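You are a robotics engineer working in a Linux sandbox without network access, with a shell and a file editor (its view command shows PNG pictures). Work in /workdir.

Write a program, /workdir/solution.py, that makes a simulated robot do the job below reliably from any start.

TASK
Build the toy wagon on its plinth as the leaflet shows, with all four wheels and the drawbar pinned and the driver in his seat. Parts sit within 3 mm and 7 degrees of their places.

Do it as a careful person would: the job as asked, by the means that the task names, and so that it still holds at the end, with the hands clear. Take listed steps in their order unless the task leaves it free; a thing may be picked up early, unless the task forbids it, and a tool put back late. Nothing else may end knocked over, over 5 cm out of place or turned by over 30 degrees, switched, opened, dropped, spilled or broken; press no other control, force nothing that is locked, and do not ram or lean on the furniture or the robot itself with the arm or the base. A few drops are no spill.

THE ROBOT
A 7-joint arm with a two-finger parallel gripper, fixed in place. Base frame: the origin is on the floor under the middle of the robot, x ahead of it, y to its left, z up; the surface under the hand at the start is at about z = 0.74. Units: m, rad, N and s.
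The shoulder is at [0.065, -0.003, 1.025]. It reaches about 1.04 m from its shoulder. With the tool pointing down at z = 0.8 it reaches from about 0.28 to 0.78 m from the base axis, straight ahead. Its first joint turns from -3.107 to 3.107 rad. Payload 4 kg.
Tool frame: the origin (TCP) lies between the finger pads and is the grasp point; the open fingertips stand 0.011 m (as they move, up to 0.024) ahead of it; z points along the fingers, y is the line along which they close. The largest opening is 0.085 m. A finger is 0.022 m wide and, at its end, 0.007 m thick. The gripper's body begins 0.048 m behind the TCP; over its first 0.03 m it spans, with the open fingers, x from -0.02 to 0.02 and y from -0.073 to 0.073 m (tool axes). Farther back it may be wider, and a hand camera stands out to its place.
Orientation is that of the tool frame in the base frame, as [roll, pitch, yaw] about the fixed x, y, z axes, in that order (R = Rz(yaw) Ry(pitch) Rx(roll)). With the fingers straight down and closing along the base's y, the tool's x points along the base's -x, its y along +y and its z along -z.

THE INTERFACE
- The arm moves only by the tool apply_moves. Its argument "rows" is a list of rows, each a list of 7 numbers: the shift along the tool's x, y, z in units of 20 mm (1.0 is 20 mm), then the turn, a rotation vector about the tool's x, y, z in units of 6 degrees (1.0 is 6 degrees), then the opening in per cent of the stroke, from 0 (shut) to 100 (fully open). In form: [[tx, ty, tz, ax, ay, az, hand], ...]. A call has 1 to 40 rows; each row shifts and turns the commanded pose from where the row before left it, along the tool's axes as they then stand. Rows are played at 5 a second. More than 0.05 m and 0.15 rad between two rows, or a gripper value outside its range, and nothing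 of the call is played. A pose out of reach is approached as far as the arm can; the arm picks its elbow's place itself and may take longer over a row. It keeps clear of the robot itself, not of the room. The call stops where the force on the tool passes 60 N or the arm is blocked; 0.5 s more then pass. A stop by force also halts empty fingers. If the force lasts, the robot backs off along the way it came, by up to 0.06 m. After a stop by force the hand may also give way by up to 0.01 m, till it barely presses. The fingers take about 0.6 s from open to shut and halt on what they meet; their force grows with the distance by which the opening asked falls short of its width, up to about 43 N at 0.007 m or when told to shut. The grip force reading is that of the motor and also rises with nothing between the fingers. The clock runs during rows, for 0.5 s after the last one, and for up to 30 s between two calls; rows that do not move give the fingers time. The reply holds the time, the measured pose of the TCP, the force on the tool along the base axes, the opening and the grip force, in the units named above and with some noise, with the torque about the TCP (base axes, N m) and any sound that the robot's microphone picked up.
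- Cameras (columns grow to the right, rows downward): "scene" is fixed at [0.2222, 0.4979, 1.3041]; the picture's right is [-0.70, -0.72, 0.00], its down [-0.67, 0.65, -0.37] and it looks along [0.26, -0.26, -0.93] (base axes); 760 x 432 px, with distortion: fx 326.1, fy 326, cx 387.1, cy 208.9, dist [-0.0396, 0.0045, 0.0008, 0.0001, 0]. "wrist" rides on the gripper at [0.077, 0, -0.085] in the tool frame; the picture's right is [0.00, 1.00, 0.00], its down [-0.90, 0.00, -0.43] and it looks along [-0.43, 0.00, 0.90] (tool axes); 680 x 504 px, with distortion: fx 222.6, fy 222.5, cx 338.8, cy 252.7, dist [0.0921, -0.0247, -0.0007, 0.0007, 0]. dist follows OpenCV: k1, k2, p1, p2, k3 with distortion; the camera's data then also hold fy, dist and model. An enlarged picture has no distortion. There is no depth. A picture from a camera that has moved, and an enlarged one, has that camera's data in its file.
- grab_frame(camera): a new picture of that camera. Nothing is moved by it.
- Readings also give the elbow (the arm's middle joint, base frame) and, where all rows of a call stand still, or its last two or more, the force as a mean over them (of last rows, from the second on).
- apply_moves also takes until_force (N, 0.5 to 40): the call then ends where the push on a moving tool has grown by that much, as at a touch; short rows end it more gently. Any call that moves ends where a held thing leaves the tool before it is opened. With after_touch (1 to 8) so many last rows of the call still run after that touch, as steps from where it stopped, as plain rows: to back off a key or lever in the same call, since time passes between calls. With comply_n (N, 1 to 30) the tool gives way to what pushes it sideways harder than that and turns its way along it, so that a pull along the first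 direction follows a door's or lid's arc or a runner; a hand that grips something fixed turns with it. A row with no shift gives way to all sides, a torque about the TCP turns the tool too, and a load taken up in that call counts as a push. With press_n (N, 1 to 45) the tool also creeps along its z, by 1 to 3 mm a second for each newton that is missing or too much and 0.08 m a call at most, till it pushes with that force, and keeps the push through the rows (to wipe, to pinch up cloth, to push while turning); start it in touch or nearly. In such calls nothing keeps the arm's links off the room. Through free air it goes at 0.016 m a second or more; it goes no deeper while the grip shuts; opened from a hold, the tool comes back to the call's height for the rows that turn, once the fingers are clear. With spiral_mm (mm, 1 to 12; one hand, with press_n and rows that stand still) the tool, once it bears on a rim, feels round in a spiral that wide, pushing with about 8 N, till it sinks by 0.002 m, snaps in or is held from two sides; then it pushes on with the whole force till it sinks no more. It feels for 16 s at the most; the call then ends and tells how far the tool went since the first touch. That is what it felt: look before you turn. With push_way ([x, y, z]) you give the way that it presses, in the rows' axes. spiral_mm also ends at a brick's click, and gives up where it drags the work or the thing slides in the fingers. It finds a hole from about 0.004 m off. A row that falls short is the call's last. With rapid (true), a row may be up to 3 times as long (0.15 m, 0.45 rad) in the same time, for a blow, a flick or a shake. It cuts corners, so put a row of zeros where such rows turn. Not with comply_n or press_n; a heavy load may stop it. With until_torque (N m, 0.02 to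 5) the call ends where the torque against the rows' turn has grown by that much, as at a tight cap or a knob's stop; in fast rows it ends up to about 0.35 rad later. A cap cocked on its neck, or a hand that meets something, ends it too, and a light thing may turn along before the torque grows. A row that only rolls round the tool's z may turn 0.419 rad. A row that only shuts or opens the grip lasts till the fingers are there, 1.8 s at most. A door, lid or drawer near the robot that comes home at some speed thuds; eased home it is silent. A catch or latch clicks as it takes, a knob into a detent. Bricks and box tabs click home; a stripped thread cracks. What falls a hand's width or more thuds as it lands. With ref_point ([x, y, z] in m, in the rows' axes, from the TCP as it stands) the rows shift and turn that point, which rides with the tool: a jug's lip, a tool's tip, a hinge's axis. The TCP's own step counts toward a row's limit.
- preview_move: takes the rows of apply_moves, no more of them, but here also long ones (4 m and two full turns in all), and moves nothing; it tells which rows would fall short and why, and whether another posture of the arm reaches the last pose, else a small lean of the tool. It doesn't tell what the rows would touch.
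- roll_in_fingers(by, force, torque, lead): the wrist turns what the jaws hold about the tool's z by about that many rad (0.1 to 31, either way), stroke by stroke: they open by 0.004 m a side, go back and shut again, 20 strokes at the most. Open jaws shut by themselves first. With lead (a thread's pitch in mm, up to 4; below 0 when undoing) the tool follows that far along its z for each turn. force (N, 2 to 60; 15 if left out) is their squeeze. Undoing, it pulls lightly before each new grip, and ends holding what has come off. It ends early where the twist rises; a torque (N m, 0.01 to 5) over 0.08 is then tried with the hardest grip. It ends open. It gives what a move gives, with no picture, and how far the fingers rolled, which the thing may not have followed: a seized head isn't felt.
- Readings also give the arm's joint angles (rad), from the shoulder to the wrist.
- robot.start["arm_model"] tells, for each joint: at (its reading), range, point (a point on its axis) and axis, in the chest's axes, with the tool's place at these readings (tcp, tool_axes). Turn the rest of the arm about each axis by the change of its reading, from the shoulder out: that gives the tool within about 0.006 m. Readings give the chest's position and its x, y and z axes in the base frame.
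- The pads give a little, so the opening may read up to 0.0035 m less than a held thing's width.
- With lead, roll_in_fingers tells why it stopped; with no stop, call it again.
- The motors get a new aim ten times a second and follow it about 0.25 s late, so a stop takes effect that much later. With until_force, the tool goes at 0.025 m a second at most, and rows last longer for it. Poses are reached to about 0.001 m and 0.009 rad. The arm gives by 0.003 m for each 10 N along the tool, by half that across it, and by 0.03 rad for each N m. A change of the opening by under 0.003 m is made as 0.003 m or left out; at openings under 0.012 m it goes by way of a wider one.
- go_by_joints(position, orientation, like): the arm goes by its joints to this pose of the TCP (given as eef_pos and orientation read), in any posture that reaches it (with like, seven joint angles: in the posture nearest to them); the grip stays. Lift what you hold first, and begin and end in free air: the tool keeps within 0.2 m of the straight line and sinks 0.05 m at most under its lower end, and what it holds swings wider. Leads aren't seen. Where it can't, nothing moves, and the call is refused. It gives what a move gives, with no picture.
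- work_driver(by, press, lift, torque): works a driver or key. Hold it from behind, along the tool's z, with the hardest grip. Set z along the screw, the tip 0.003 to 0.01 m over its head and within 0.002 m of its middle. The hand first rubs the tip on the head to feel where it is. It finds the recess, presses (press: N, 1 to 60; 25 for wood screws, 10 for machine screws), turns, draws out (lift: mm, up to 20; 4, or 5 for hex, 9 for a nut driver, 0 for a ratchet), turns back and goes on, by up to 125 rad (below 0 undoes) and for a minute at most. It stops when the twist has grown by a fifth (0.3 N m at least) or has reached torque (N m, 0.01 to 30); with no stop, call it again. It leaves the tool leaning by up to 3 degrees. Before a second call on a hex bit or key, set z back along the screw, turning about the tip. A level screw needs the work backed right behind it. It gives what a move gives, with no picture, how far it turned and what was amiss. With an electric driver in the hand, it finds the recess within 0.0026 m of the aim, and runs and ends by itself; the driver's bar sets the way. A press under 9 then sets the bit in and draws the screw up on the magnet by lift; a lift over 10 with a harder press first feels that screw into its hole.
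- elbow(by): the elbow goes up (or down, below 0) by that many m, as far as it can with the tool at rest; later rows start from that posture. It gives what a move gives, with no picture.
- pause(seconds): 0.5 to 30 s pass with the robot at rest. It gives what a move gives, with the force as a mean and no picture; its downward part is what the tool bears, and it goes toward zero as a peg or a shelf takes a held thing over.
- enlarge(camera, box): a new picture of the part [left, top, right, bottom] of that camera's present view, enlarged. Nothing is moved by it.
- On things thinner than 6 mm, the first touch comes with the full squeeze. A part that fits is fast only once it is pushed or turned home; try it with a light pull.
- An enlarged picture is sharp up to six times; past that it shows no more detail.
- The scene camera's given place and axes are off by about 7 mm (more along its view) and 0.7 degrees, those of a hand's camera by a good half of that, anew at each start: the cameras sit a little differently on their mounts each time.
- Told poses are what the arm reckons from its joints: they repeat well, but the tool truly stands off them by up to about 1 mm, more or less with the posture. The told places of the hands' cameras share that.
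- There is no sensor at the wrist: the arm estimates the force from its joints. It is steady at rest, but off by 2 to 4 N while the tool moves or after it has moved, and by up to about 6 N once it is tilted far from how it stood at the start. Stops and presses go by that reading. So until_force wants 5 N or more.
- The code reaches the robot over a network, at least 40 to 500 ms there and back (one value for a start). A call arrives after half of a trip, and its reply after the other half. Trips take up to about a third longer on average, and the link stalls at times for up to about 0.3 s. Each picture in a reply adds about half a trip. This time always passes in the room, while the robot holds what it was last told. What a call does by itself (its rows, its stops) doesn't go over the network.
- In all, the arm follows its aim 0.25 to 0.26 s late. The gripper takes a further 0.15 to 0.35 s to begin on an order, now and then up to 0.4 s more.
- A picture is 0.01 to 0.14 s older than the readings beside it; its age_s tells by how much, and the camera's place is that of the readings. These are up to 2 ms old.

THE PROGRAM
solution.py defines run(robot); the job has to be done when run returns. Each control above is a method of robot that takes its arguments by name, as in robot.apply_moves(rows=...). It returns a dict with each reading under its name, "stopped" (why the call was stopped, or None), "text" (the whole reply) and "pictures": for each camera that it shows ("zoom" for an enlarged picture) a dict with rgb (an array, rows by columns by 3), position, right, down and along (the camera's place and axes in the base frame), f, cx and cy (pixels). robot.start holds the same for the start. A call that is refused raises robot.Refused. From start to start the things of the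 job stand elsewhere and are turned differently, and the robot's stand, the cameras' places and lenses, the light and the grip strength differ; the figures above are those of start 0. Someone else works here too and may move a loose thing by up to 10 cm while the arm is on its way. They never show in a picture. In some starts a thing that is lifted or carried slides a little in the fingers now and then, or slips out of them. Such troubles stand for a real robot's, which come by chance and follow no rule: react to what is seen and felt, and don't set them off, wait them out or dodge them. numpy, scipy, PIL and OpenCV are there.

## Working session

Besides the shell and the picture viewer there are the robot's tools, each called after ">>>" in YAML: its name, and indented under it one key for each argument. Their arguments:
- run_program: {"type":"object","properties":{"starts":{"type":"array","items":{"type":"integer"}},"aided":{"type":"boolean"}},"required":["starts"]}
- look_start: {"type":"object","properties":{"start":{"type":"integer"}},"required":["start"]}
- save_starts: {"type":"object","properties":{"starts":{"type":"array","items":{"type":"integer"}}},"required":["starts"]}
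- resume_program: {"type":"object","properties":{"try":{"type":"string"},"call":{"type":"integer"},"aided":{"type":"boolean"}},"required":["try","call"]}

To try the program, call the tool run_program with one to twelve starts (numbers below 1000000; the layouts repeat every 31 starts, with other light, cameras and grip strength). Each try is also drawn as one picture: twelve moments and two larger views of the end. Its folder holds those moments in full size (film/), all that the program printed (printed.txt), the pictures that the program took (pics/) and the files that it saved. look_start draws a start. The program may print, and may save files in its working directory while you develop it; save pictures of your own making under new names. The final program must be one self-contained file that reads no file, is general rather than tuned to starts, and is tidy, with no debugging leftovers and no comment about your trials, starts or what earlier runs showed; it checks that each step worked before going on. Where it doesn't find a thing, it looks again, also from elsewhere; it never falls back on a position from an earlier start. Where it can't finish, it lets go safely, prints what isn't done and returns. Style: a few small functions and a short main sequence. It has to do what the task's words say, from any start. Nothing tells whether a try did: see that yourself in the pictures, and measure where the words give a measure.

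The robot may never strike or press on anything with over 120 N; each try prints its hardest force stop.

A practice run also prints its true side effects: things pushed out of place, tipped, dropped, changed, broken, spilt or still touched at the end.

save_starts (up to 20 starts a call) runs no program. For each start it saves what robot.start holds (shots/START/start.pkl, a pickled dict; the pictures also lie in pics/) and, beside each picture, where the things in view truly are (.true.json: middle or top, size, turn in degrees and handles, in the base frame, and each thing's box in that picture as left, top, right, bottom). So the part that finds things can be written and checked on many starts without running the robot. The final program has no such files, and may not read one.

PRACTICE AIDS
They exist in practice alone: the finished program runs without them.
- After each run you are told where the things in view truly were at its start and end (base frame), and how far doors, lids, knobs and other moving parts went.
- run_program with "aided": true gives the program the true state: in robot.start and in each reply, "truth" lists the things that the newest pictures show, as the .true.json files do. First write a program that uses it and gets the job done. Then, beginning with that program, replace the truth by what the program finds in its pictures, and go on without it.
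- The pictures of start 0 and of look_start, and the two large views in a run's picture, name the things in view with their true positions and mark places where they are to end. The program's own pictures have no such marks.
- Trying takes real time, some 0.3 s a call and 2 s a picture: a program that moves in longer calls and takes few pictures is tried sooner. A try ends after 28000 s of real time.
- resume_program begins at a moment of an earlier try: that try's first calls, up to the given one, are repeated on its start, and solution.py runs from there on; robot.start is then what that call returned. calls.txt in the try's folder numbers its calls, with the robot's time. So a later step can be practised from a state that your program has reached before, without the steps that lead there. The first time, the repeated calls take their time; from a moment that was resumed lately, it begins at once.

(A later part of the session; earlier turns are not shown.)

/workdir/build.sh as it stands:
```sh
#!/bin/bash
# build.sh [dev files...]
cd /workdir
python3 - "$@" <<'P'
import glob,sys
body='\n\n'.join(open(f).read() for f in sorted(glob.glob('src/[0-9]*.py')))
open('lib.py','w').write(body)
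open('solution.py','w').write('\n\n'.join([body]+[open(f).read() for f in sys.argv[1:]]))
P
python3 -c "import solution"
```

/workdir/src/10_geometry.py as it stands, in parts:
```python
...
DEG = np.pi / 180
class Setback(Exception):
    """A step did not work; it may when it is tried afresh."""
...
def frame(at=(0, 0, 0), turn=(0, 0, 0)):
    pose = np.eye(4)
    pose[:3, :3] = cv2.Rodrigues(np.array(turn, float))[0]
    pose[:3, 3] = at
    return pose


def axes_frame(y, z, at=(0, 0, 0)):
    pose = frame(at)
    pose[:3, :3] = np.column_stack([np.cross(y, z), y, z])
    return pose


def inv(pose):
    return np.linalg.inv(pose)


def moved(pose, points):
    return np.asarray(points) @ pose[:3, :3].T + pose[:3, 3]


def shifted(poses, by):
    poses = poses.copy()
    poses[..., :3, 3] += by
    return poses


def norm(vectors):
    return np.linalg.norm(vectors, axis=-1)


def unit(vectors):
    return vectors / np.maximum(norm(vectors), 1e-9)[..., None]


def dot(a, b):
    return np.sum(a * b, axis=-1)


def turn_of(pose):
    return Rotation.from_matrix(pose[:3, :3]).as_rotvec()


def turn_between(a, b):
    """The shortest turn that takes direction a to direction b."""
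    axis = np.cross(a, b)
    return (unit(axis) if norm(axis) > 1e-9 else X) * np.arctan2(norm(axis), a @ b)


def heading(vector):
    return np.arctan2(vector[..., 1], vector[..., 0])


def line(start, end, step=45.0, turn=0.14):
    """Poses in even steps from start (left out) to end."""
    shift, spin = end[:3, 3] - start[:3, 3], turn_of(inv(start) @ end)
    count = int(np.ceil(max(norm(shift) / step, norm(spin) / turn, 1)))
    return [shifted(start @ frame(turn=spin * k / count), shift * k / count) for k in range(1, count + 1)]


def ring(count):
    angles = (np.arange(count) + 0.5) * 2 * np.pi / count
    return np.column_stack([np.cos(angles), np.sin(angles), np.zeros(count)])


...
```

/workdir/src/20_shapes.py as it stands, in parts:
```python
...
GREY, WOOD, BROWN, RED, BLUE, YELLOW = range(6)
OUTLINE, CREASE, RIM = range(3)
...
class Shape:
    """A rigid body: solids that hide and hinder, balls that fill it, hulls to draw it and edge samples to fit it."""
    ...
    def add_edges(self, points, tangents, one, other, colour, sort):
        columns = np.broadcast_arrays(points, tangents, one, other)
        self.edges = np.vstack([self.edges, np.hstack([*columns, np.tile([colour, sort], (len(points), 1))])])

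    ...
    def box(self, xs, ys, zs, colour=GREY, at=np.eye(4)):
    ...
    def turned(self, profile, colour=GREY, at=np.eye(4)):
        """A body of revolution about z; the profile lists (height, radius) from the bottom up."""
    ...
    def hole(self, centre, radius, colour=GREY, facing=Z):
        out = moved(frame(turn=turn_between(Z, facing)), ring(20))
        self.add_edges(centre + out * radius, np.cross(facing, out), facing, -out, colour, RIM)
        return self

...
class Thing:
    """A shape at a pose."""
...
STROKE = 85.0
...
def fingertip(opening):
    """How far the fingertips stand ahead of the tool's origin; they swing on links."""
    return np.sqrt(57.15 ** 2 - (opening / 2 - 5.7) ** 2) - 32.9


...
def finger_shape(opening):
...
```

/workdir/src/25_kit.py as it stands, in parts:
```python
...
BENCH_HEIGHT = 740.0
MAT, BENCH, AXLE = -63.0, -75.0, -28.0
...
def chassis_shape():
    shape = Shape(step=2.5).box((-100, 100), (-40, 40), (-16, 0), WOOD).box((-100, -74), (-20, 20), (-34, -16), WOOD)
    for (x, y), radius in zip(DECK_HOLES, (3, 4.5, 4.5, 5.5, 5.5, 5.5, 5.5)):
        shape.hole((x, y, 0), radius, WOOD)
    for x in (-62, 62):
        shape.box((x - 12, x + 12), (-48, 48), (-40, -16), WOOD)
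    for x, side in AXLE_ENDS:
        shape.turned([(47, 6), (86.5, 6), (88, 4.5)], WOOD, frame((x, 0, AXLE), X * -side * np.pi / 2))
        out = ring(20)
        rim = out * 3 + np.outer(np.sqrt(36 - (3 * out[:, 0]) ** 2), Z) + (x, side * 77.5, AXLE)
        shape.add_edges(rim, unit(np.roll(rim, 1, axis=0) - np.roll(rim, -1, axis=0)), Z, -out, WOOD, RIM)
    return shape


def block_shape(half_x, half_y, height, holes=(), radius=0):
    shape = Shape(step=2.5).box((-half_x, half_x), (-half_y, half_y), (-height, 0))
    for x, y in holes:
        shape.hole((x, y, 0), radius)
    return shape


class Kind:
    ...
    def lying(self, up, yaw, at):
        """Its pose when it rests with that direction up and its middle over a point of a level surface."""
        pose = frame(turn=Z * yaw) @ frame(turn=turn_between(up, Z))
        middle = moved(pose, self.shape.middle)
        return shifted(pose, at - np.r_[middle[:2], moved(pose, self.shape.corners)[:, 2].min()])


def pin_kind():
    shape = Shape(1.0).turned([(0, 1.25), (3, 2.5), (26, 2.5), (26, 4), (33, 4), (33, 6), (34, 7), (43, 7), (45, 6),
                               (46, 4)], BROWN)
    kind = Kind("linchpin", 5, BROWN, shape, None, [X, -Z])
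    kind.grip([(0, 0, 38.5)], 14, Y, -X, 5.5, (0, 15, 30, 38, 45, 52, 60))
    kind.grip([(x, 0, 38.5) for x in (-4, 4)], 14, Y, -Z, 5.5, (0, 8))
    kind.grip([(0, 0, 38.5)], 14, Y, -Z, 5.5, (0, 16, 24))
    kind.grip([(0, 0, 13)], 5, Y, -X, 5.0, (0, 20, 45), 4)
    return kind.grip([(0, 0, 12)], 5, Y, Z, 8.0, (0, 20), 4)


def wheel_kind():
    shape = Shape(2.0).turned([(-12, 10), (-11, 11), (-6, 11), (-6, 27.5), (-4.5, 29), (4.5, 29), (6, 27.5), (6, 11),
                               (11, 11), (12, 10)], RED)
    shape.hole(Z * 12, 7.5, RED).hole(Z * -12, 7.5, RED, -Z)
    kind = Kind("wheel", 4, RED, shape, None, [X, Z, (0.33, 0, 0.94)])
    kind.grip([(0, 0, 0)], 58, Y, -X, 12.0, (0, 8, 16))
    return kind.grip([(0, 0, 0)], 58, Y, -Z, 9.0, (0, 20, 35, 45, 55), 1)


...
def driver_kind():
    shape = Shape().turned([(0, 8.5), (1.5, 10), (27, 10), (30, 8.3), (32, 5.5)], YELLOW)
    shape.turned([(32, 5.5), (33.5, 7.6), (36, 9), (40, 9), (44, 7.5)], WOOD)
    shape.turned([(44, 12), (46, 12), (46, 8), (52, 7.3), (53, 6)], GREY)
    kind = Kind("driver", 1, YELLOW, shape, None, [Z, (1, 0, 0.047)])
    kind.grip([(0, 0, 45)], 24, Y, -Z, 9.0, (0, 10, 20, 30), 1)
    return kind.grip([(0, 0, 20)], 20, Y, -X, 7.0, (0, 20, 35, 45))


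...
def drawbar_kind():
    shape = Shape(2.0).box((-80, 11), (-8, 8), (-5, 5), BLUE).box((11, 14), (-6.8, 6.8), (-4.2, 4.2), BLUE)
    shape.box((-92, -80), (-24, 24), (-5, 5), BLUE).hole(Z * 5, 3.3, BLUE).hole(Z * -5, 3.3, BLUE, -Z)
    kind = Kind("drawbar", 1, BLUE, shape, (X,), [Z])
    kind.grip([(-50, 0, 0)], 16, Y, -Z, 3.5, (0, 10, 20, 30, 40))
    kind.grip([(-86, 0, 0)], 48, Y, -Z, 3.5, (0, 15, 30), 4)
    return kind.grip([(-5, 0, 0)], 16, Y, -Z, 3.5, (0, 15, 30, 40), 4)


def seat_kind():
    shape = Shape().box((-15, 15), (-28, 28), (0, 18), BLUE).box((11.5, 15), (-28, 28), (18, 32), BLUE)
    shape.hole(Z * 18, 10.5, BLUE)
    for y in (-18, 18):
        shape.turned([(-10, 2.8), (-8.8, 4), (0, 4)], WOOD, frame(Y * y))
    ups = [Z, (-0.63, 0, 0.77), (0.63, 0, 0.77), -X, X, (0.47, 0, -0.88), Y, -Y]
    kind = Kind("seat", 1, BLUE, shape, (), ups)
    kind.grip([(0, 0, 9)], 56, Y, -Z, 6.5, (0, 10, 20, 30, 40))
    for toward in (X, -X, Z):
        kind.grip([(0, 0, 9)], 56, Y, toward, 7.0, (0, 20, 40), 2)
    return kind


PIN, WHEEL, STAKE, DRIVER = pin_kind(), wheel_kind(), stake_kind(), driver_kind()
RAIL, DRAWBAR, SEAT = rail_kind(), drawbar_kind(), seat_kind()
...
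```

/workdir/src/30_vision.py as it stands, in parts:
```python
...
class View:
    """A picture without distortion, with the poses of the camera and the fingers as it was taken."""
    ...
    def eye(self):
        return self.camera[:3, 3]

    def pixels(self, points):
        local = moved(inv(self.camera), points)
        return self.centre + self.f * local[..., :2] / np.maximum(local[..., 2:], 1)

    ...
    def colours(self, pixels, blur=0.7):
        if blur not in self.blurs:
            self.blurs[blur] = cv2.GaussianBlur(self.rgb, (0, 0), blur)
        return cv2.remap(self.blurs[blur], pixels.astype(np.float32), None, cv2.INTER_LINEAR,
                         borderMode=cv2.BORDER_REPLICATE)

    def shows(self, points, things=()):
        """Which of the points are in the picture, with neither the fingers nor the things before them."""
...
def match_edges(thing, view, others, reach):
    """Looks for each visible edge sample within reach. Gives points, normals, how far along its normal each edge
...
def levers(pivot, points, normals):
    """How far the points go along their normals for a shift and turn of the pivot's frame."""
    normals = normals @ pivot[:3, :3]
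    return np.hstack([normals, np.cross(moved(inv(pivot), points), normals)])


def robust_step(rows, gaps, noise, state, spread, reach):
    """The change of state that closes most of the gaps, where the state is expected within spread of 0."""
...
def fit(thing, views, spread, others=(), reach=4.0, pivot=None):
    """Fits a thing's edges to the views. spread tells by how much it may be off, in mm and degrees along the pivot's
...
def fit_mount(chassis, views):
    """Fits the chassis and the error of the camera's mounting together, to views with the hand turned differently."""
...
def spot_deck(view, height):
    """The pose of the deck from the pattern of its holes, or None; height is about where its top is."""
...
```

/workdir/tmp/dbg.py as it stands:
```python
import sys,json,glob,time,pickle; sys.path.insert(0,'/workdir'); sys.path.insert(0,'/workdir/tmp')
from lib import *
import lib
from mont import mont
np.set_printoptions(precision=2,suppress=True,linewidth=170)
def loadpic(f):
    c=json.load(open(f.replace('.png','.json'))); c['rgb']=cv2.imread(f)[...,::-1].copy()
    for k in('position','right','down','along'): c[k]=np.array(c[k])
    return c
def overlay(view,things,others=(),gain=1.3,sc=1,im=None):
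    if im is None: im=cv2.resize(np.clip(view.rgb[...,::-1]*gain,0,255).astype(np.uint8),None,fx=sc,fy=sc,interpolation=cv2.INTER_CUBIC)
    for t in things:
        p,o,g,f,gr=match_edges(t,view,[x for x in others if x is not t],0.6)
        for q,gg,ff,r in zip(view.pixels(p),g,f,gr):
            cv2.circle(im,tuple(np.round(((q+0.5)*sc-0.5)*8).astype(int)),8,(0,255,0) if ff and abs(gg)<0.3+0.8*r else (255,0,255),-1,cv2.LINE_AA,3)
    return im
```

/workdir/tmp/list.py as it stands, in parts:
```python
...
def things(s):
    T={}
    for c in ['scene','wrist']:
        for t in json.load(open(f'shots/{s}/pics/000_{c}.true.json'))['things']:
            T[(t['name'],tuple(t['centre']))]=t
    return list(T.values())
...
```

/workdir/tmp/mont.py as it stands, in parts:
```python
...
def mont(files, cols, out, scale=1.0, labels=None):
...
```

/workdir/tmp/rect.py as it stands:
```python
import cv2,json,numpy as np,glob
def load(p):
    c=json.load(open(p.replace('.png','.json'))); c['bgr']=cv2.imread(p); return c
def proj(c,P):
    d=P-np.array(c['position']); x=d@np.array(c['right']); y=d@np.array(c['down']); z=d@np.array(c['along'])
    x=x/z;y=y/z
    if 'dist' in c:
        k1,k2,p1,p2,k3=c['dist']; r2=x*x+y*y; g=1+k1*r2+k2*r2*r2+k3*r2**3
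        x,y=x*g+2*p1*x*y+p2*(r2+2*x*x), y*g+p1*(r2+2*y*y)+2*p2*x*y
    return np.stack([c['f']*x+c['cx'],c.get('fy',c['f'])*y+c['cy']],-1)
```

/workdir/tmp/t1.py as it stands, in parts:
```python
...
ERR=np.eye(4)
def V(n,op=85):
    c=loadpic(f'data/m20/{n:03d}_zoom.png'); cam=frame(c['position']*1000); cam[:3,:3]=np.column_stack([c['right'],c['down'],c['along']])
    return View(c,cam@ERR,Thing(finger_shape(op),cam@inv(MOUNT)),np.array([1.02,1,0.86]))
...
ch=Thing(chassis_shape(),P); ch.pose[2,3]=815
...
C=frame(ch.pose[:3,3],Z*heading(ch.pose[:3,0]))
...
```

View /workdir/tmp/a.png

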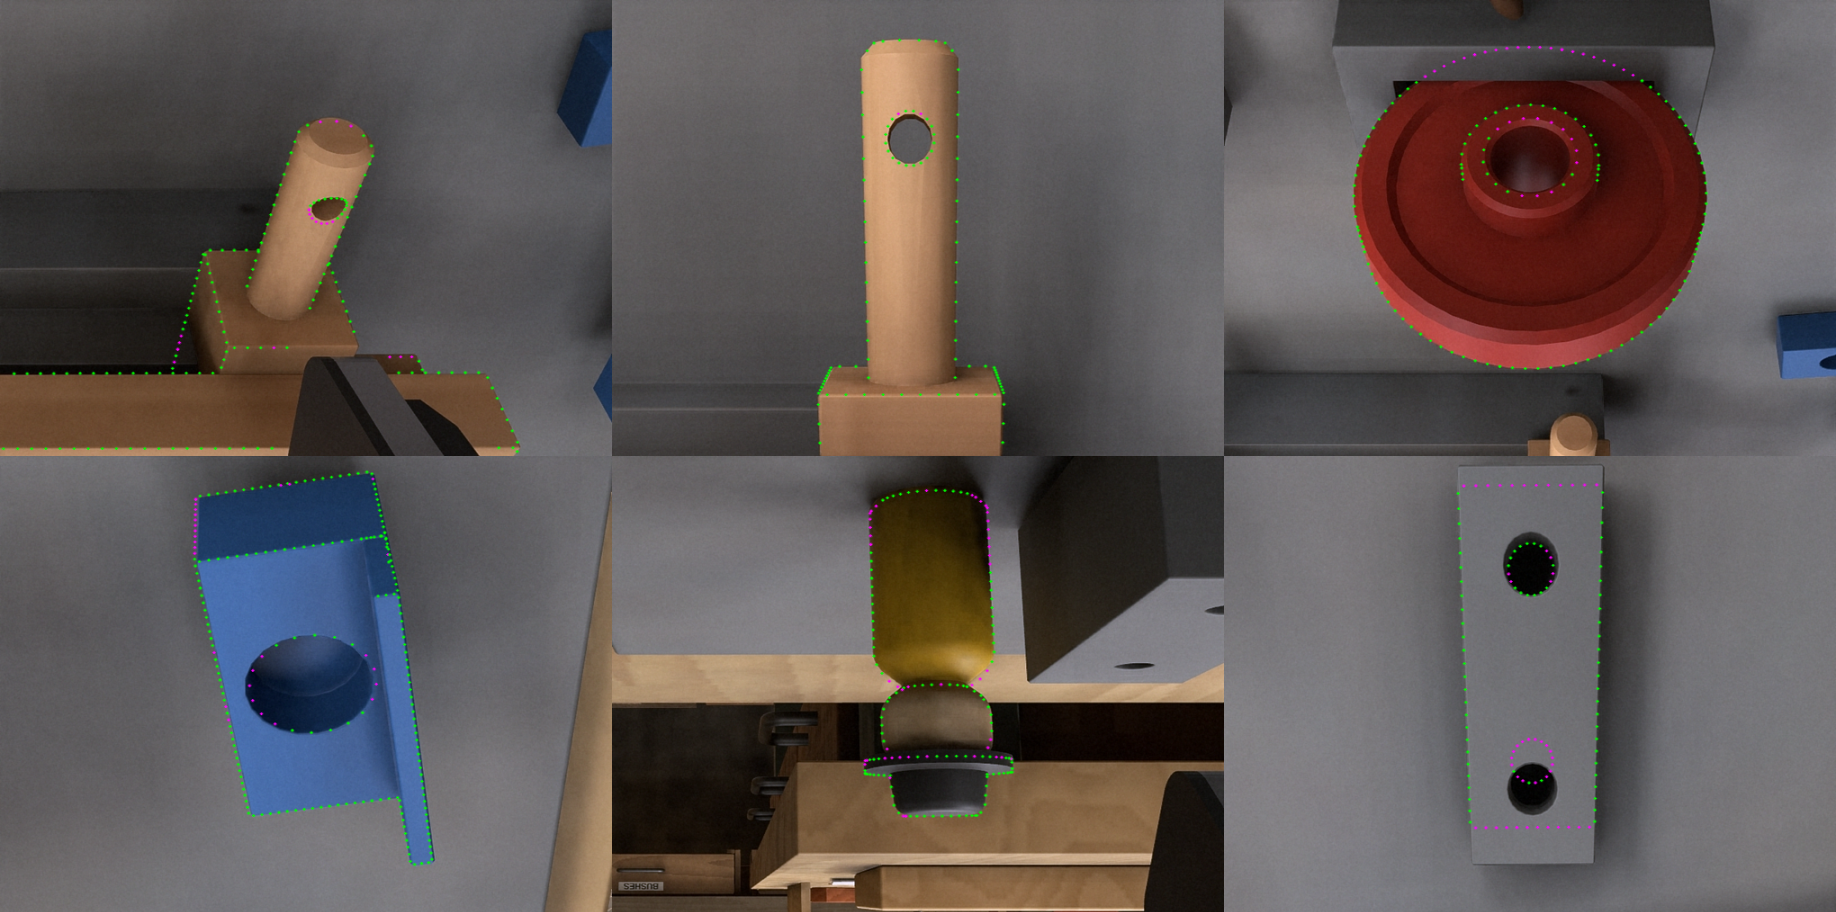

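```bash
cd /workdir && cat > tmp/t2.py <<'E'
import t1
from t1 import *
t1.ERR=np.eye(4); vs=[V(n) for n in (2,5,7,10,14,15,20,86)]
ch.pose=C.copy(); t1.ERR,s=fit_mount(ch,vs); print(t1.ERR[:3,3],turn_of(t1.ERR)*1000,s); C=frame(ch.pose[:3,3],Z*heading(ch.pose[:3,0]))
def tune(name,fn,P,pose,ns,spread=(5,5,5,3,3,10)):
    v=[V(n) for n in ns]; th=Thing(fn(**P),C@pose); th.pose,s=fit(th,v,spread,reach=3)
    poses=[fit(th,[x],(1,1,1,.5,.5,.5),reach=2)[0] for x in v]
    def cost(P):
        sh=fn(**P); c=[]
        for x,p in zip(v,poses):
            t=Thing(sh,p); pts,o,g,f,gr=match_edges(t,x,(),0.8); r=levers(frame(t.middle),pts,o)
            st=robust_step(r[f],g[f],0.4*gr[f],np.zeros(6),np.array([1,1,1,.01,.01,.01]),0.8)
            c.append(np.where(f,np.log1p((np.minimum(abs(g-r@st),0.8)/0.1)**2),4.2))
        return np.concatenate(c).mean()
    for d in (0.4,0.2,0.1,0.1):
        for k in P:
            cand=[P[k]+j*d for j in (-2,-1,0,1,2)]; P[k]=round(cand[int(np.argmin([cost({**P,k:c}) for c in cand]))],2)
        poses=[fit(Thing(fn(**P),p),[x],(1,1,1,.5,.5,.5),reach=1)[0] for x,p in zip(v,poses)]
    th=Thing(fn(**P),th.pose); p,s=fit(th,v,spread,reach=1.5)
    print(name,P,'cost %.2f score %.2f'%(cost(P),s),(inv(C)@p)[:3,3],flush=True)
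def chs(rh,rs,rk,hx,sx,sy,k1,k2,ky,az,ar,ae,ph,pr,bw,sz,ax):
    shape = Shape(step=1.5).box((-100, 100), (-40, 40), (-16, 0), WOOD).box((-100, -74), (-20, 20), (sz, -16), WOOD)
    shape.hole((hx,0,0),rh,WOOD)
    for s in (1,-1): shape.hole((sx,s*sy,0),rs,WOOD).hole((k1,s*ky,0),rk,WOOD).hole((k2,s*ky,0),rk,WOOD)
    for x in (-ax, ax):
      shape.box((x - 12, x + 12), (-bw, bw), (-40, -16), WOOD)
      for side in (1,-1):
        shape.turned([(47, ar), (ae-1.5, ar), (ae, ar-1.5)], WOOD, frame((x, 0, az), X * -side * np.pi / 2))
        out = ring(20)
        rim = out * pr + np.outer(np.sqrt(ar*ar - (pr * out[:, 0]) ** 2), Z) + (x, side * ph, az)
        shape.add_edges(rim, unit(np.roll(rim, 1, axis=0) - np.roll(rim, -1, axis=0)), Z, -out, WOOD, RIM)
    return shape
tune('chassis',chs,dict(rh=3,rs=4.5,rk=5.5,hx=-88,sx=-52,sy=18,k1=-8,k2=82,ky=28,az=-28,ar=6,ae=88,ph=77.5,pr=3,bw=48,sz=-34,ax=62),frame(),(2,5,7,10,14,15,20,86))
tune('pin',lambda a,b,c,d,e,f,g,h,i,j,k: Shape(0.5).turned([(0,a),(b,c),(d,c),(d,e),(f,e),(f,g),(f+1,h),(i,h),(45,j),(46,k)],BROWN),dict(a=1.25,b=3,c=2.5,d=26,e=4,f=33,g=6,h=7,i=43,j=6,k=4),PIN.lying(X,33*DEG,np.array([62,-134,MAT])),[33])
tune('wheel',lambda a,b,c,d,e:Shape().turned([(-12,e),(-11,a),(-b,a),(-b,c),(-d,29),(d,29),(b,c),(b,a),(11,a),(12,e)],RED),dict(a=11,b=6,c=27.5,d=4.5,e=10),frame((-50,-195,-32),X*np.pi/2),[29,24])
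tune('rail',lambda l,w,h,r:Shape().box((-l,l),(-w,w),(-h,h),BLUE).hole((45,0,h),r,BLUE).hole((-45,0,h),r,BLUE),dict(l=61,w=10,h=5.5,r=5.5),frame((-181,-85,-57.5),Z*10*DEG),[40,2,7])
tune('seat',lambda a,h,t,H,r,x:Shape().box((-a,a),(-28,28),(0,h),BLUE).box((t,a),(-28,28),(h,H),BLUE).hole((x,0,h),r,BLUE),dict(a=15,h=18,t=11.5,H=32,r=10.5,x=0),frame((-175,-10,-53),Z*189*DEG),[41,54,87])
tune('driver',lambda r,s,n,hr,b0,b1,br,c0,c1:Shape().turned([(0,r-1.5),(1.5,r),(s,r),(30,n),(32,5.5)],YELLOW).turned([(32, 5.5), (33.5, 7.6), (36, hr), (40, hr), (b0, 7.5)], WOOD).turned([(b0,br),(b1,br),(b1,c0),(52,c1),(53,6)],GREY),dict(r=10,s=27,n=8.3,hr=9,b0=44,b1=46,br=12,c0=8,c1=7.3),frame((-163,-306,-63)),[48],(5,5,1,.1,.1,.1))
tune('drawbar',lambda a,b,c,nw,nh,e,hw,r:Shape().box((a,b),(-8,8),(-5,5),BLUE).box((b,c),(-nw,nw),(-nh,nh),BLUE).box((e,a),(-hw,hw),(-5,5),BLUE).hole(Z*5,r,BLUE),dict(a=-80,b=11,c=14,nw=6.8,nh=4.2,e=-92,hw=24,r=3.3),frame((-183.4,272.4,-58),Z*86*DEG),[60,61,66],(5,5,1,.2,.2,5))
B=(5,5,5,.1,.1,1)
tune('seatblock',lambda a,b,h,r:block_shape(a,b,h,[(0,18),(0,-18)],r),dict(a=11,b=29,h=14,r=4.5),frame((-160,-155,-49)),[38,40,5],B)
tune('rblock',lambda a,b,h,r:block_shape(a,b,h,[(0,20),(0,-20)],r),dict(a=13.5,b=35,h=29,r=3),frame((-130,-285,-34)),[39,48],B)
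tune('lblock',lambda a,b,h,r:block_shape(a,b,h,[(0,40),(0,0),(0,-40)],r),dict(a=13.5,b=55,h=29,r=3),frame((-130,305,-34)),[62,67],B)
tune('sblock',lambda a,b,h:block_shape(a,b,h),dict(a=39,b=39,h=14),frame((-17.5,322.5,-49)),[73,74,79],B)
tune('stand',lambda a,b,h:block_shape(a,b,h),dict(a=32,b=16,h=12),frame((-50,-195,-51)),[24,29],B)
# leaflet: foot and lean from the two wide views
ims=[]
for n in (74,88):
    v=V(n); im=np.clip(v.rgb[...,::-1]*1.2,0,255).astype(np.uint8)
    for lean,col in ((20,(0,255,0)),(25,(255,0,255))):
      for y in (80,430):
        for s in range(0,321,40):
            q=v.pixels(moved(C,[137+s*np.sin(lean*DEG),y,-75+s*np.cos(lean*DEG)])); cv2.circle(im,tuple(np.clip(q,-999,999).astype(int)),2,col,-1)
    ims.append(im)
c=loadpic('shots/6/pics/000_scene.png')
mont(ims,2,'tmp/a.png')
E
python3 tmp/t2.py
```

```text
[457.42 390.62 812.67] 0.2980842590332031
[-0.12  2.36 -1.95] [-5.6   0.91  0.74] 0.9524196827978854 [459.27 389.16 815.  ] [ 0.03 -0.04 47.74] 0.293428897857666
[-0.22  2.8  -1.36] [-2.1   0.76  1.87] 0.9344468956823195
chassis {'rh': 2.8, 'rs': 4.3, 'rk': 5.3, 'hx': -88.2, 'sx': -52.2, 'sy': 18.1, 'k1': -8.0, 'k2': 82.3, 'ky': 28.1, 'az': -28.1, 'ar': 6.0, 'ae': 88.2, 'ph': 77.7, 'pr': 2.5, 'bw': 48.0, 'sz': -35.0, 'ax': 62.2} cost 0.74 score 0.95 [ 0.08  0.02 -0.13]
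pin {'a': 1.35, 'b': 3.0, 'c': 2.5, 'd': 25.9, 'e': 4.0, 'f': 33.0, 'g': 6.7, 'h': 7.0, 'i': 43.6, 'j': 6.2, 'k': 4.2} cost 0.09 score 1.00 [  81.92 -121.84  -54.25]
wheel {'a': 11.0, 'b': 6.0, 'c': 27.5, 'd': 4.5, 'e': 10.0} cost 0.51 score 0.90 [ -51.55 -195.26  -31.84]
rail {'l': 61.0, 'w': 10.0, 'h': 5.1, 'r': 5.5} cost 0.75 score 0.89 [-181.28  -84.35  -57.74]
seat {'a': 15.0, 'h': 17.6, 't': 11.4, 'H': 31.9, 'r': 11.1, 'x': -0.4} cost 0.51 score 0.96 [-175.16  -10.13  -52.86]
driver {'r': 9.9, 's': 27.3, 'n': 7.9, 'hr': 9.0, 'b0': 43.9, 'b1': 46.0, 'br': 11.9, 'c0': 8.0, 'c1': 7.1} cost 1.18 score 0.83 [-162.97 -305.    -62.86]
drawbar {'a': -80.6, 'b': 10.9, 'c': 13.9, 'nw': 7.4, 'nh': 4.1, 'e': -92.3, 'hw': 24.0, 'r': 3.3} cost 1.14 score 0.70 [-183.45  272.69  -58.27]
seatblock {'a': 11.8, 'b': 28.8, 'h': 12.9, 'r': 4.5} cost 1.75 score 0.60 [-160.08 -153.72  -50.99]
rblock {'a': 13.3, 'b': 35.0, 'h': 29.7, 'r': 3.1} cost 1.10 score 0.81 [-132.21 -278.94  -32.67]
lblock {'a': 13.7, 'b': 55.6, 'h': 28.7, 'r': 3.1} cost 0.45 score 0.93 [-130.58  305.02  -33.93]
sblock {'a': 39.0, 'b': 39.1, 'h': 14.7} cost 1.25 score 0.74 [-18.35 322.77 -48.58]
stand {'a': 31.8, 'b': 16.0, 'h': 12.6} cost 1.26 score 0.75 [ -50.38 -195.1   -51.31]
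```

View /workdir/tmp/a.png

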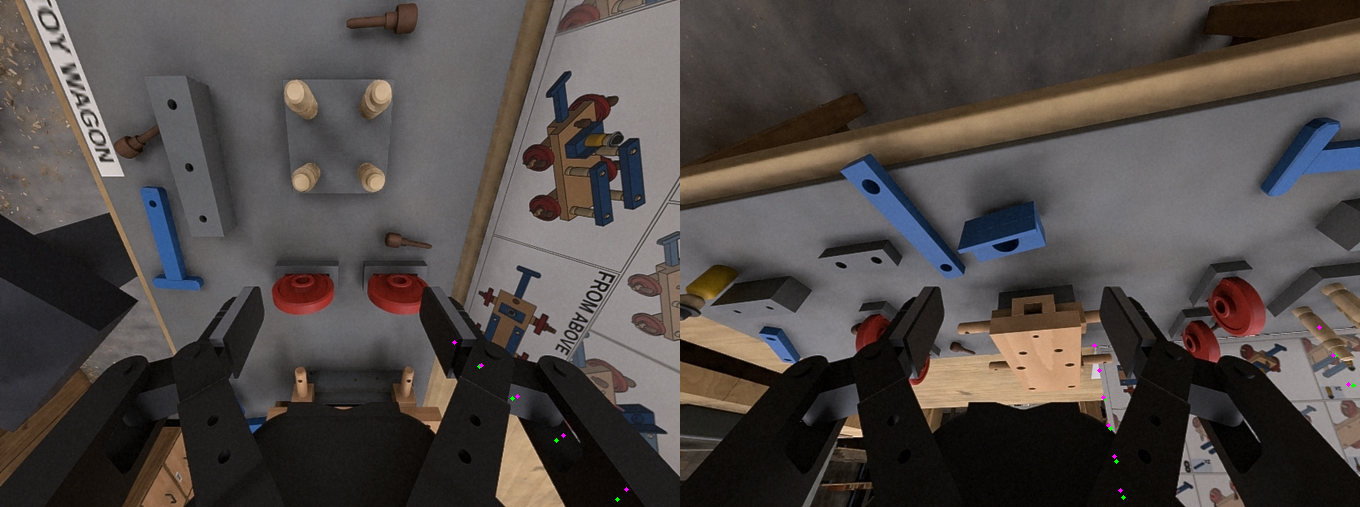

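```bash
cd /workdir && python3 - <<'E'
import re
s=open('src/25_kit.py').read()
s=s.replace("(3, 4.5, 4.5, 5.5, 5.5, 5.5, 5.5)","(2.8, 4.3, 4.3, 5.3, 5.3, 5.3, 5.3)").replace("(-34, -16), WOOD)","(-35, -16), WOOD)")
s=s.replace("rim = out * 3 + np.outer(np.sqrt(36 - (3 * out[:, 0]) ** 2), Z)","rim = out * 2.65 + np.outer(np.sqrt(36 - (2.65 * out[:, 0]) ** 2), Z)")
s=s.replace("""[(0, 1.25), (3, 2.5), (26, 2.5), (26, 4), (33, 4), (33, 6), (34, 7), (43, 7), (45, 6),
                               (46, 4)]""","""[(0, 1.3), (3, 2.5), (26, 2.5), (26, 4), (33, 4), (33, 6.5), (34, 7), (43.5, 7),
                               (45, 6.2), (46, 4.2)]""")
s=s.replace("shape.hole(Z * 18, 10.5, BLUE)","shape.hole(Z * 18, 10.9, BLUE)").replace("(-6.8, 6.8), (-4.2, 4.2)","(-7.2, 7.2), (-4.1, 4.1)")
s=s.replace("    shape.hole(Z * 12, 7.5, RED).hole(Z * -12, 7.5, RED, -Z)\n","").replace("(30, 8.3)","(30, 8)").replace("(52, 7.3)","(52, 7.1)")
open('src/25_kit.py','w').write(s)
E
cat > tmp/leaf.py <<'E'
import sys; sys.path.insert(0,'tmp')
from rect import *
import importlib; L=importlib.import_module('list')
def fr(s):
    W=np.array([t['centre'] for t in L.things(s) if 'wheel' in t['name']])[:,:2]; o=W.mean(0)
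    w,vv=np.linalg.eigh(np.cov(W.T)); u=vv[:,0]; u=u*np.sign(u@o); R=np.array([[u[0],-u[1],0],[u[1],u[0],0],[0,0,1]]); return R,np.r_[o+0.0055*u,0.815]
def ray(s,q,off):
    c=load(f'shots/{s}/pics/000_scene.png'); q=(np.array(q,float)-off)/0.8
    n=cv2.undistortPoints(q.reshape(1,1,2),np.array([[c['f'],0,c['cx']],[0,c['fy'],c['cy']],[0,0,1]]),np.array(c['dist']))[0,0]
    d=np.array(c['right'])*n[0]+np.array(c['down'])*n[1]+np.array(c['along']); R,o=fr(s); return R.T@(np.array(c['position'])-o)*1000,R.T@d/np.linalg.norm(d)
def tri(*rs):
    A=sum(np.eye(3)-np.outer(d,d) for p,d in rs); b=sum((np.eye(3)-np.outer(d,d))@p for p,d in rs); return np.linalg.solve(A,b).round()
if __name__=='__main__':
  print('top right',tri(ray(10,(1072,1360),(608,1038)),ray(6,(162,799),(0,692))))
  print('top left',tri(ray(10,(1133,1218),(608,1038)),ray(6,(69,799),(0,692))))
  print('foot right',tri(ray(10,(951,1302),(608,1038)),ray(6,(164,869),(0,692))))
  print('foot left',tri(ray(10,(1022,1207),(608,1038)),ray(6,(70,873),(0,692))))
  print('top right0',tri(ray(0,(47,48),(0,0)),ray(6,(162,799),(0,692))))
E
python3 tmp/leaf.py
cat > src/40_arm.py <<'E'
# ---------------------------------------------------------------- the arm

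def camera_pose(picture):
    along = unit(np.array(picture["along"], float))
    return axes_frame(unit(np.cross(along, picture["right"])), along, 1000 * np.array(picture["position"]))


def upright(spin, at=(0, 0, 0)):
    """The tool pointing down, with the camera's side toward that heading."""
    return frame(at, Z * spin) @ frame(turn=X * np.pi)


class Arm:
    """Moves and pictures. Every move starts from the last reading, so errors do not add up."""

    def __init__(self, robot):
        self.robot, self.asked = robot, STROKE
        self.note(robot.start)
        self.lens = robot.start["pictures"]["wrist"]
        self.mount, self.mount_error = inv(self.tool) @ camera_pose(self.lens), np.eye(4)
        self.white = np.ones(3)
        model = robot.start["arm_model"]
        shoulder, elbow, wrist, tcp = 1000 * np.array([*model["point"][1::2], model["tcp"]])
        self.links = norm(elbow - shoulder), norm(wrist - elbow), norm(tcp - wrist)
        self.shoulder = 1000 * np.array(robot.start["chest position"]) + shoulder @ np.array(robot.start["chest axes"])

    def note(self, reply):
        turn = Rotation.from_euler("xyz", reply["orientation"]).as_rotvec()
        self.tool = frame(1000 * np.array(reply["eef_pos"]), turn)
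        self.opening = 1000 * reply["opening"]
        self.force, self.joints = np.array(reply["wrist_force"]), np.array(reply["joint angles"])
        return not reply["stopped"]

    def follow(self, poses, **options):
        """Goes through the poses, a row each. Tells whether nothing stopped it."""
        for first in range(0, len(poses), 40):
            piece = poses[first:first + 40]
            steps = [inv(a) @ b for a, b in zip([self.tool, *piece], piece)]
            rows = [np.r_[step[:3, 3] / 20, turn_of(step) / (6 * DEG), 100 * self.asked / STROKE] for step in steps]
            if not self.note(self.robot.apply_moves(rows=np.round(rows, 5).tolist(), **options)):
                return False
        return True

    def move(self, pose, step=45.0, **options):
        return self.follow(line(self.tool, pose, step), **options)

    def set_fingers(self, opening):
        self.asked = min(opening, STROKE)
        self.follow([self.tool])

    def posture(self, tools):
        """Joint angles that reach the poses with the elbow straight up, and how far the wrist is from the shoulder."""
        upper, fore, hand = self.links
        y, z = tools[..., :3, 1], tools[..., :3, 2]
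        wrist = tools[..., :3, 3] - hand * z - self.shoulder
        span, ahead, side = norm(wrist), unit(wrist), unit(np.cross(Z, wrist))
        rise, drop = (np.arccos(np.clip((a * a + span ** 2 - b * b) / (2 * a * span), -1, 1))
                      for a, b in ((upper, fore), (fore, upper)))
        forearm = ahead * np.cos(drop)[..., None] - np.cross(ahead, side) * np.sin(drop)[..., None]
        hinge = unit(np.cross(forearm, z))
        hinge = hinge * np.where(dot(hinge, side) < 0, -1, 1)[..., None]
        about = [np.arctan2(dot(np.cross(a, b), axis), dot(a, b))
                 for a, b, axis in ((side, hinge, -forearm), (forearm, z, hinge), (-hinge, y, -z))]
        lower = [heading(wrist), np.arccos(ahead[..., 2]) - rise, 0 * span, rise + drop]
        return np.stack(lower + about, axis=-1), span

    def strain(self, tools):
        """How awkward the poses are for the arm; endless where they are out of reach or lean too far."""
        joints, span = self.posture(tools)
        twist, bend, roll = (np.abs(joints[..., k]) / DEG for k in (4, 5, 6))
        spare = sum(self.links[:2]) - span
        lean = np.arccos(np.clip(-tools[..., 2, 2], -1, 1)) / DEG
        excesses = ((45 - spare) / 18, (330 - span) / 35, (twist - 55) / 20, (25 - bend) / 18, (roll - 135) / 22)
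        cost = sum(np.maximum(excess, 0) ** 2 for excess in excesses) + (lean / 30) ** 2
        return np.where((spare > 7) & (span > 258) & (bend < 113) & (lean < 61), cost, np.inf)

    def roll(self, tools, near=None):
        """How far the poses are rolled from where the last joint is at its middle, counted the short way to near."""
        joints = self.posture(tools)[0]
        x, z = tools[..., :3, 0], tools[..., :3, 2]
        roll = heading(x - z * x[..., 2:] / (z[..., 2:] - 1.000001)) - joints[..., 0]
        near = joints[..., 6] if near is None else near
        return near + (roll - near + np.pi) % (2 * np.pi) - np.pi

    def swing(self, start, end):
        """Poses from start to end, rolling the way round that the last joint allows."""
        ends = [np.r_[pose[:3, 3], turn_between(-Z, pose[:3, 2]), self.roll(pose, near) + self.posture(pose)[0][0]]
                for pose, near in ((start, self.joints[6]), (end, None))]
        change = ends[1] - ends[0]
        count = int(max(norm(change[:3]) / 40, (norm(change[3:6]) + abs(change[6])) / 0.14)) + 1
        return [frame(v[:3], v[3:6]) @ upright(v[6]) for v in np.linspace(*ends, count + 1)[1:]]

    def is_at(self, pose):
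        return norm(pose[:3, 3] - self.tool[:3, 3]) < 8 and norm(turn_of(inv(pose) @ self.tool)) < 2 * DEG

    def unwind(self, pose):
        """Goes to a pose in free air by the joints, into a plain posture."""
        orientation = Rotation.from_matrix(pose[:3, :3]).as_euler("xyz")
        try:
            self.note(self.robot.go_by_joints(position=(pose[:3, 3] / 1000).tolist(), orientation=orientation.tolist(),
                                              like=np.clip(self.posture(pose)[0], -2.9, 2.9).tolist()))
        except self.robot.Refused as refusal:
            raise Setback(f"the arm finds no way there ({refusal})") from refusal

    def look(self, points=None, margin=6):
        """A picture from the hand, enlarged as far as it still takes in the points."""
        size = np.array(self.lens["rgb"].shape[1::-1])
        middle = half = size / 2
        if points is not None:
            local = moved(inv(self.tool @ self.mount @ self.mount_error), points)
            slopes = np.clip(local[:, :2] / np.maximum(local[:, 2:], 1), -1.5, 1.5)
            bulge = np.polyval([*self.lens.get("dist", (0, 0))[1::-1], 1], np.minimum(dot(slopes, slopes), 2))
            pixels = np.clip(self.lens["f"] * slopes * bulge[:, None] + (self.lens["cx"], self.lens["cy"]), 0, size)
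            half = size / 2 * np.clip(((np.ptp(pixels, axis=0) + 2 * margin) / size).max(), 1 / 6, 1)
            middle = np.clip((pixels.min(axis=0) + pixels.max(axis=0)) / 2, half, size - half)
        box = [int(round(edge)) for edge in (*(middle - half), *(middle + half))]
        return self.view_of(self.robot.enlarge(camera="wrist", box=box)["pictures"]["zoom"])

    def view_of(self, picture):
        camera = camera_pose(picture)
        self.tool = camera @ inv(self.mount)
        fingers = Thing(finger_shape(round(self.opening)), self.tool)
        return View(picture, camera @ self.mount_error, fingers, self.white)
E
cat > src/50_bench.py <<'E'
# ---------------------------------------------------------------- finding the wagon

def search_deck(arm):
    """Looks from where the hand is, then from all around, until the deck shows."""
    height = BENCH_HEIGHT - BENCH
    for bearing in (None, heading(arm.tool[:3, 3]), *(np.array([40, 0, -40, -80, 80]) * DEG)):
        if bearing is not None:
            at = (430 * np.cos(bearing), 430 * np.sin(bearing), height + 280)
            arm.follow(arm.swing(arm.tool, upright(bearing, at) @ frame(turn=Y * 20 * DEG)))
        deck = spot_deck(arm.look(), height)
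        if deck is not None:
            return deck
    raise Setback("the wagon's chassis is nowhere to be seen")


def measure_wagon(arm):
    """Feels the deck's height, then fits the chassis and the camera's mounting to views from three sides."""
    deck = search_deck(arm)
    first = np.sign(arm.joints[6]) * np.pi / 2

    def view_from(spin, height):
        pose = deck @ upright(spin, (-30, 0, height))
        if not np.isfinite(arm.strain(pose)):
            pose = deck @ frame((-30, 0, height), Y * -12 * DEG) @ upright(spin)
        arm.follow(arm.swing(arm.tool, pose) + [pose] * 2)
        return arm.look(Thing(CHASSIS, deck).corners, margin=15)

    views = [view_from(first, 190)]
    deck = spot_deck(views[0], deck[2, 3])
    if deck is None:
        raise Setback("the deck does not show from nearby")
    arm.asked = 30.0
    arm.move(deck @ upright(first, (-30, 0, fingertip(30) + 16)))
    if arm.move(shifted(arm.tool, -32 * Z), 0.8, until_force=6):
        raise Setback("the deck cannot be felt")
    deck[2, 3] = arm.tool[2, 3] - fingertip(arm.opening)
    arm.asked = STROKE
    arm.move(shifted(arm.tool, 30 * Z))
    views += [view_from(spin, 55) for spin in (first, 0, -first)]
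    chassis = Thing(CHASSIS, deck)
    mat = moved(deck, [(x, y, MAT) for x in range(-200, 100, 10) for y in range(-150, 150, 10)])
    tint = np.median(np.vstack([v.colours(v.pixels(mat[v.shows(mat, [chassis])])[None])[0] for v in views]), axis=0)
    white = (tint / tint.mean()).astype(np.float32)
    for view in views:
        view.rgb, view.blurs = view.rgb / white, {}
    error, score = fit_mount(chassis, views)
    if score < 0.6:
        raise Setback("the chassis does not fit the pictures")
    arm.white, arm.mount_error = arm.white * white, arm.mount_error @ error
    return frame(chassis.pose[:3, 3], Z * heading(chassis.pose[:3, 0]))
E
sed -i 's/^PIN, WHEEL, STAKE, DRIVER = /CHASSIS = chassis_shape()\nPIN, WHEEL, STAKE, DRIVER = /' src/25_kit.py
cat > src/dev_survey.py <<'E'
import pickle
def run(robot):
    arm = Arm(robot)
    W = measure_wagon(arm)
    print(W[:3,3].round(1), round(heading(W[:3,0])/DEG,2), arm.mount_error[:3,3].round(1), (turn_of(arm.mount_error)*1000).round(1), arm.white.round(2))
    out=[]
    for y in (-280, 0, 280)[::int(np.sign(-arm.joints[6]))]:
        p = W @ upright(0, (-110, y, 215)) @ frame(turn=Y*10*DEG)
        ok=arm.follow(arm.swing(arm.tool, p)+[p])
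        if not ok or not arm.is_at(p): print('short', y, arm.strain(p))
        v = arm.look(moved(W, [(x, y+d, MAT) for x in (-255,170) for d in (-200,200)]))
        out.append(dict(camera=v.camera, tool=arm.tool, f=v.f, centre=v.centre, rgb=np.round(v.rgb*arm.white).astype(np.uint8)))
    pickle.dump(dict(W=W, white=arm.white, views=out, err=arm.mount_error), open('survey.pkl','wb'))
E
./build.sh src/dev_survey.py
```

```text
top right [398. 161. 159.]
top left [282. 493. 206.]
foot right [174.  69. -47.]
foot left [135. 491. -75.]
top right0 [272.  44. 214.]
```

>>> run_program:
  starts: [1,5]

```text
start 1: the program ran to its end; ended at 42 s after 20 calls; force stops 0; side effects: none; picture: runs/009_start1/film.png
truly, at the start (base frame, m): wooden linchpin middle [0.344, 0.377, 0.759], turned 142.0 degrees; wooden linchpin middle [0.593, 0.26, 0.759], turned 20.0 degrees; wooden linchpin middle [0.643, 0.353, 0.759], turned 35.0 degrees; wagon wheel middle [0.233, 0.588, 0.783], turned 49.0 degrees; wagon wheel middle [0.291, 0.656, 0.783], turned 49.0 degrees; wagon wheel middle [0.528, 0.333, 0.783], turned 49.0 degrees; wagon wheel middle [0.586, 0.401, 0.783], turned 49.0 degrees; side rail middle [0.51, 0.443, 0.757], turned -163.0 degrees; side rail middle [0.682, 0.206, 0.757], turned -35.0 degrees; drawbar middle [0.039, 0.739, 0.757], turned 176.0 degrees; wagon seat middle [0.587, 0.117, 0.773], turned 26.0 degrees; toy driver middle [0.707, 0.451, 0.751], turned 142.0 degrees
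truly, at the end (base frame, m): wooden linchpin middle [0.244, 0.7, 0.759], turned -56.0 degrees; wooden linchpin middle [0.217, 0.533, 0.759], turned 121.0 degrees; wooden linchpin middle [0.347, 0.375, 0.759], turned 142.0 degrees; wagon wheel middle [0.233, 0.588, 0.783], turned 49.0 degrees; wagon wheel middle [0.291, 0.656, 0.783], turned 49.0 degrees; wagon wheel middle [0.528, 0.333, 0.783], turned 49.0 degrees; wagon wheel middle [0.586, 0.401, 0.783], turned 49.0 degrees; turned stake middle [0.126, 0.695, 0.789], turned -41.0 degrees; turned stake middle [0.156, 0.729, 0.789], turned -41.0 degrees; turned stake middle [0.16, 0.665, 0.789], turned -41.0 degrees; turned stake middle [0.19, 0.699, 0.789], turned -41.0 degrees; side rail middle [0.51, 0.443, 0.757], turned -163.0 degrees; side rail middle [0.682, 0.206, 0.757], turned -35.0 degrees; drawbar middle [0.039, 0.739, 0.757], turned 176.0 degrees; wagon seat middle [0.587, 0.117, 0.773], turned 26.0 degrees; toy driver middle [0.707, 0.451, 0.751], turned 142.0 degrees
[414.4 499.5 815.8] 49.23 [-1.1 -0.3 -9.1] [-2.   1.5  1. ] [1.05 1.03 0.92]

start 5: the program ran to its end; ended at 28 s after 18 calls; force stops 0; side effects: none; picture: runs/009_start5/film.png
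truly, at the start (base frame, m): wooden linchpin middle [0.131, 0.479, 0.759], turned -59.0 degrees; wooden linchpin middle [-0.024, 0.631, 0.759], turned -126.0 degrees; wooden linchpin middle [0.251, 0.398, 0.759], turned 76.0 degrees; wooden linchpin middle [0.492, 0.118, 0.759], turned 40.0 degrees; wooden linchpin middle [0.513, 0.382, 0.759], turned 40.0 degrees; wagon wheel middle [0.221, 0.548, 0.783], turned 51.0 degrees; wagon wheel middle [0.278, 0.618, 0.783], turned 51.0 degrees; wagon wheel middle [0.525, 0.303, 0.783], turned 51.0 degrees; wagon wheel middle [0.581, 0.373, 0.783], turned 51.0 degrees; turned stake middle [0.112, 0.651, 0.789], turned -39.0 degrees; turned stake middle [0.14, 0.686, 0.789], turned -39.0 degrees; turned stake middle [0.147, 0.623, 0.789], turned -39.0 degrees; turned stake middle [0.175, 0.658, 0.789], turned -39.0 degrees; side rail middle [0.642, 0.359, 0.757], turned -22.0 degrees; side rail middle [0.691, 0.204, 0.757], turned 159.0 degrees; drawbar middle [0.249, 0.468, 0.757], turned -38.0 degrees
truly, at the end (base frame, m): wooden linchpin middle [0.131, 0.479, 0.759], turned -59.0 degrees; wooden linchpin middle [-0.024, 0.631, 0.759], turned -126.0 degrees; wooden linchpin middle [0.251, 0.398, 0.759], turned 76.0 degrees; wooden linchpin middle [0.492, 0.118, 0.759], turned 40.0 degrees; wooden linchpin middle [0.513, 0.382, 0.759], turned 40.0 degrees; wagon wheel middle [0.221, 0.548, 0.783], turned 51.0 degrees; wagon wheel middle [0.278, 0.618, 0.783], turned 51.0 degrees; wagon wheel middle [0.525, 0.303, 0.783], turned 51.0 degrees; wagon wheel middle [0.581, 0.373, 0.783], turned 51.0 degrees; turned stake middle [0.112, 0.651, 0.789], turned -39.0 degrees; turned stake middle [0.14, 0.686, 0.789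], turned -39.0 degrees; turned stake middle [0.147, 0.623, 0.789], turned -39.0 degrees; turned stake middle [0.175, 0.658, 0.789], turned -39.0 degrees; side rail middle [0.642, 0.359, 0.757], turned -22.0 degrees; side rail middle [0.691, 0.204, 0.757], turned 159.0 degrees; drawbar middle [0.249, 0.468, 0.757], turned -38.0 degrees
[405.9 464.6 815.5] 50.91 [-1.  -0.5  2. ] [-5.6  0.6  2.6] [1.07 1.02 0.91]
```

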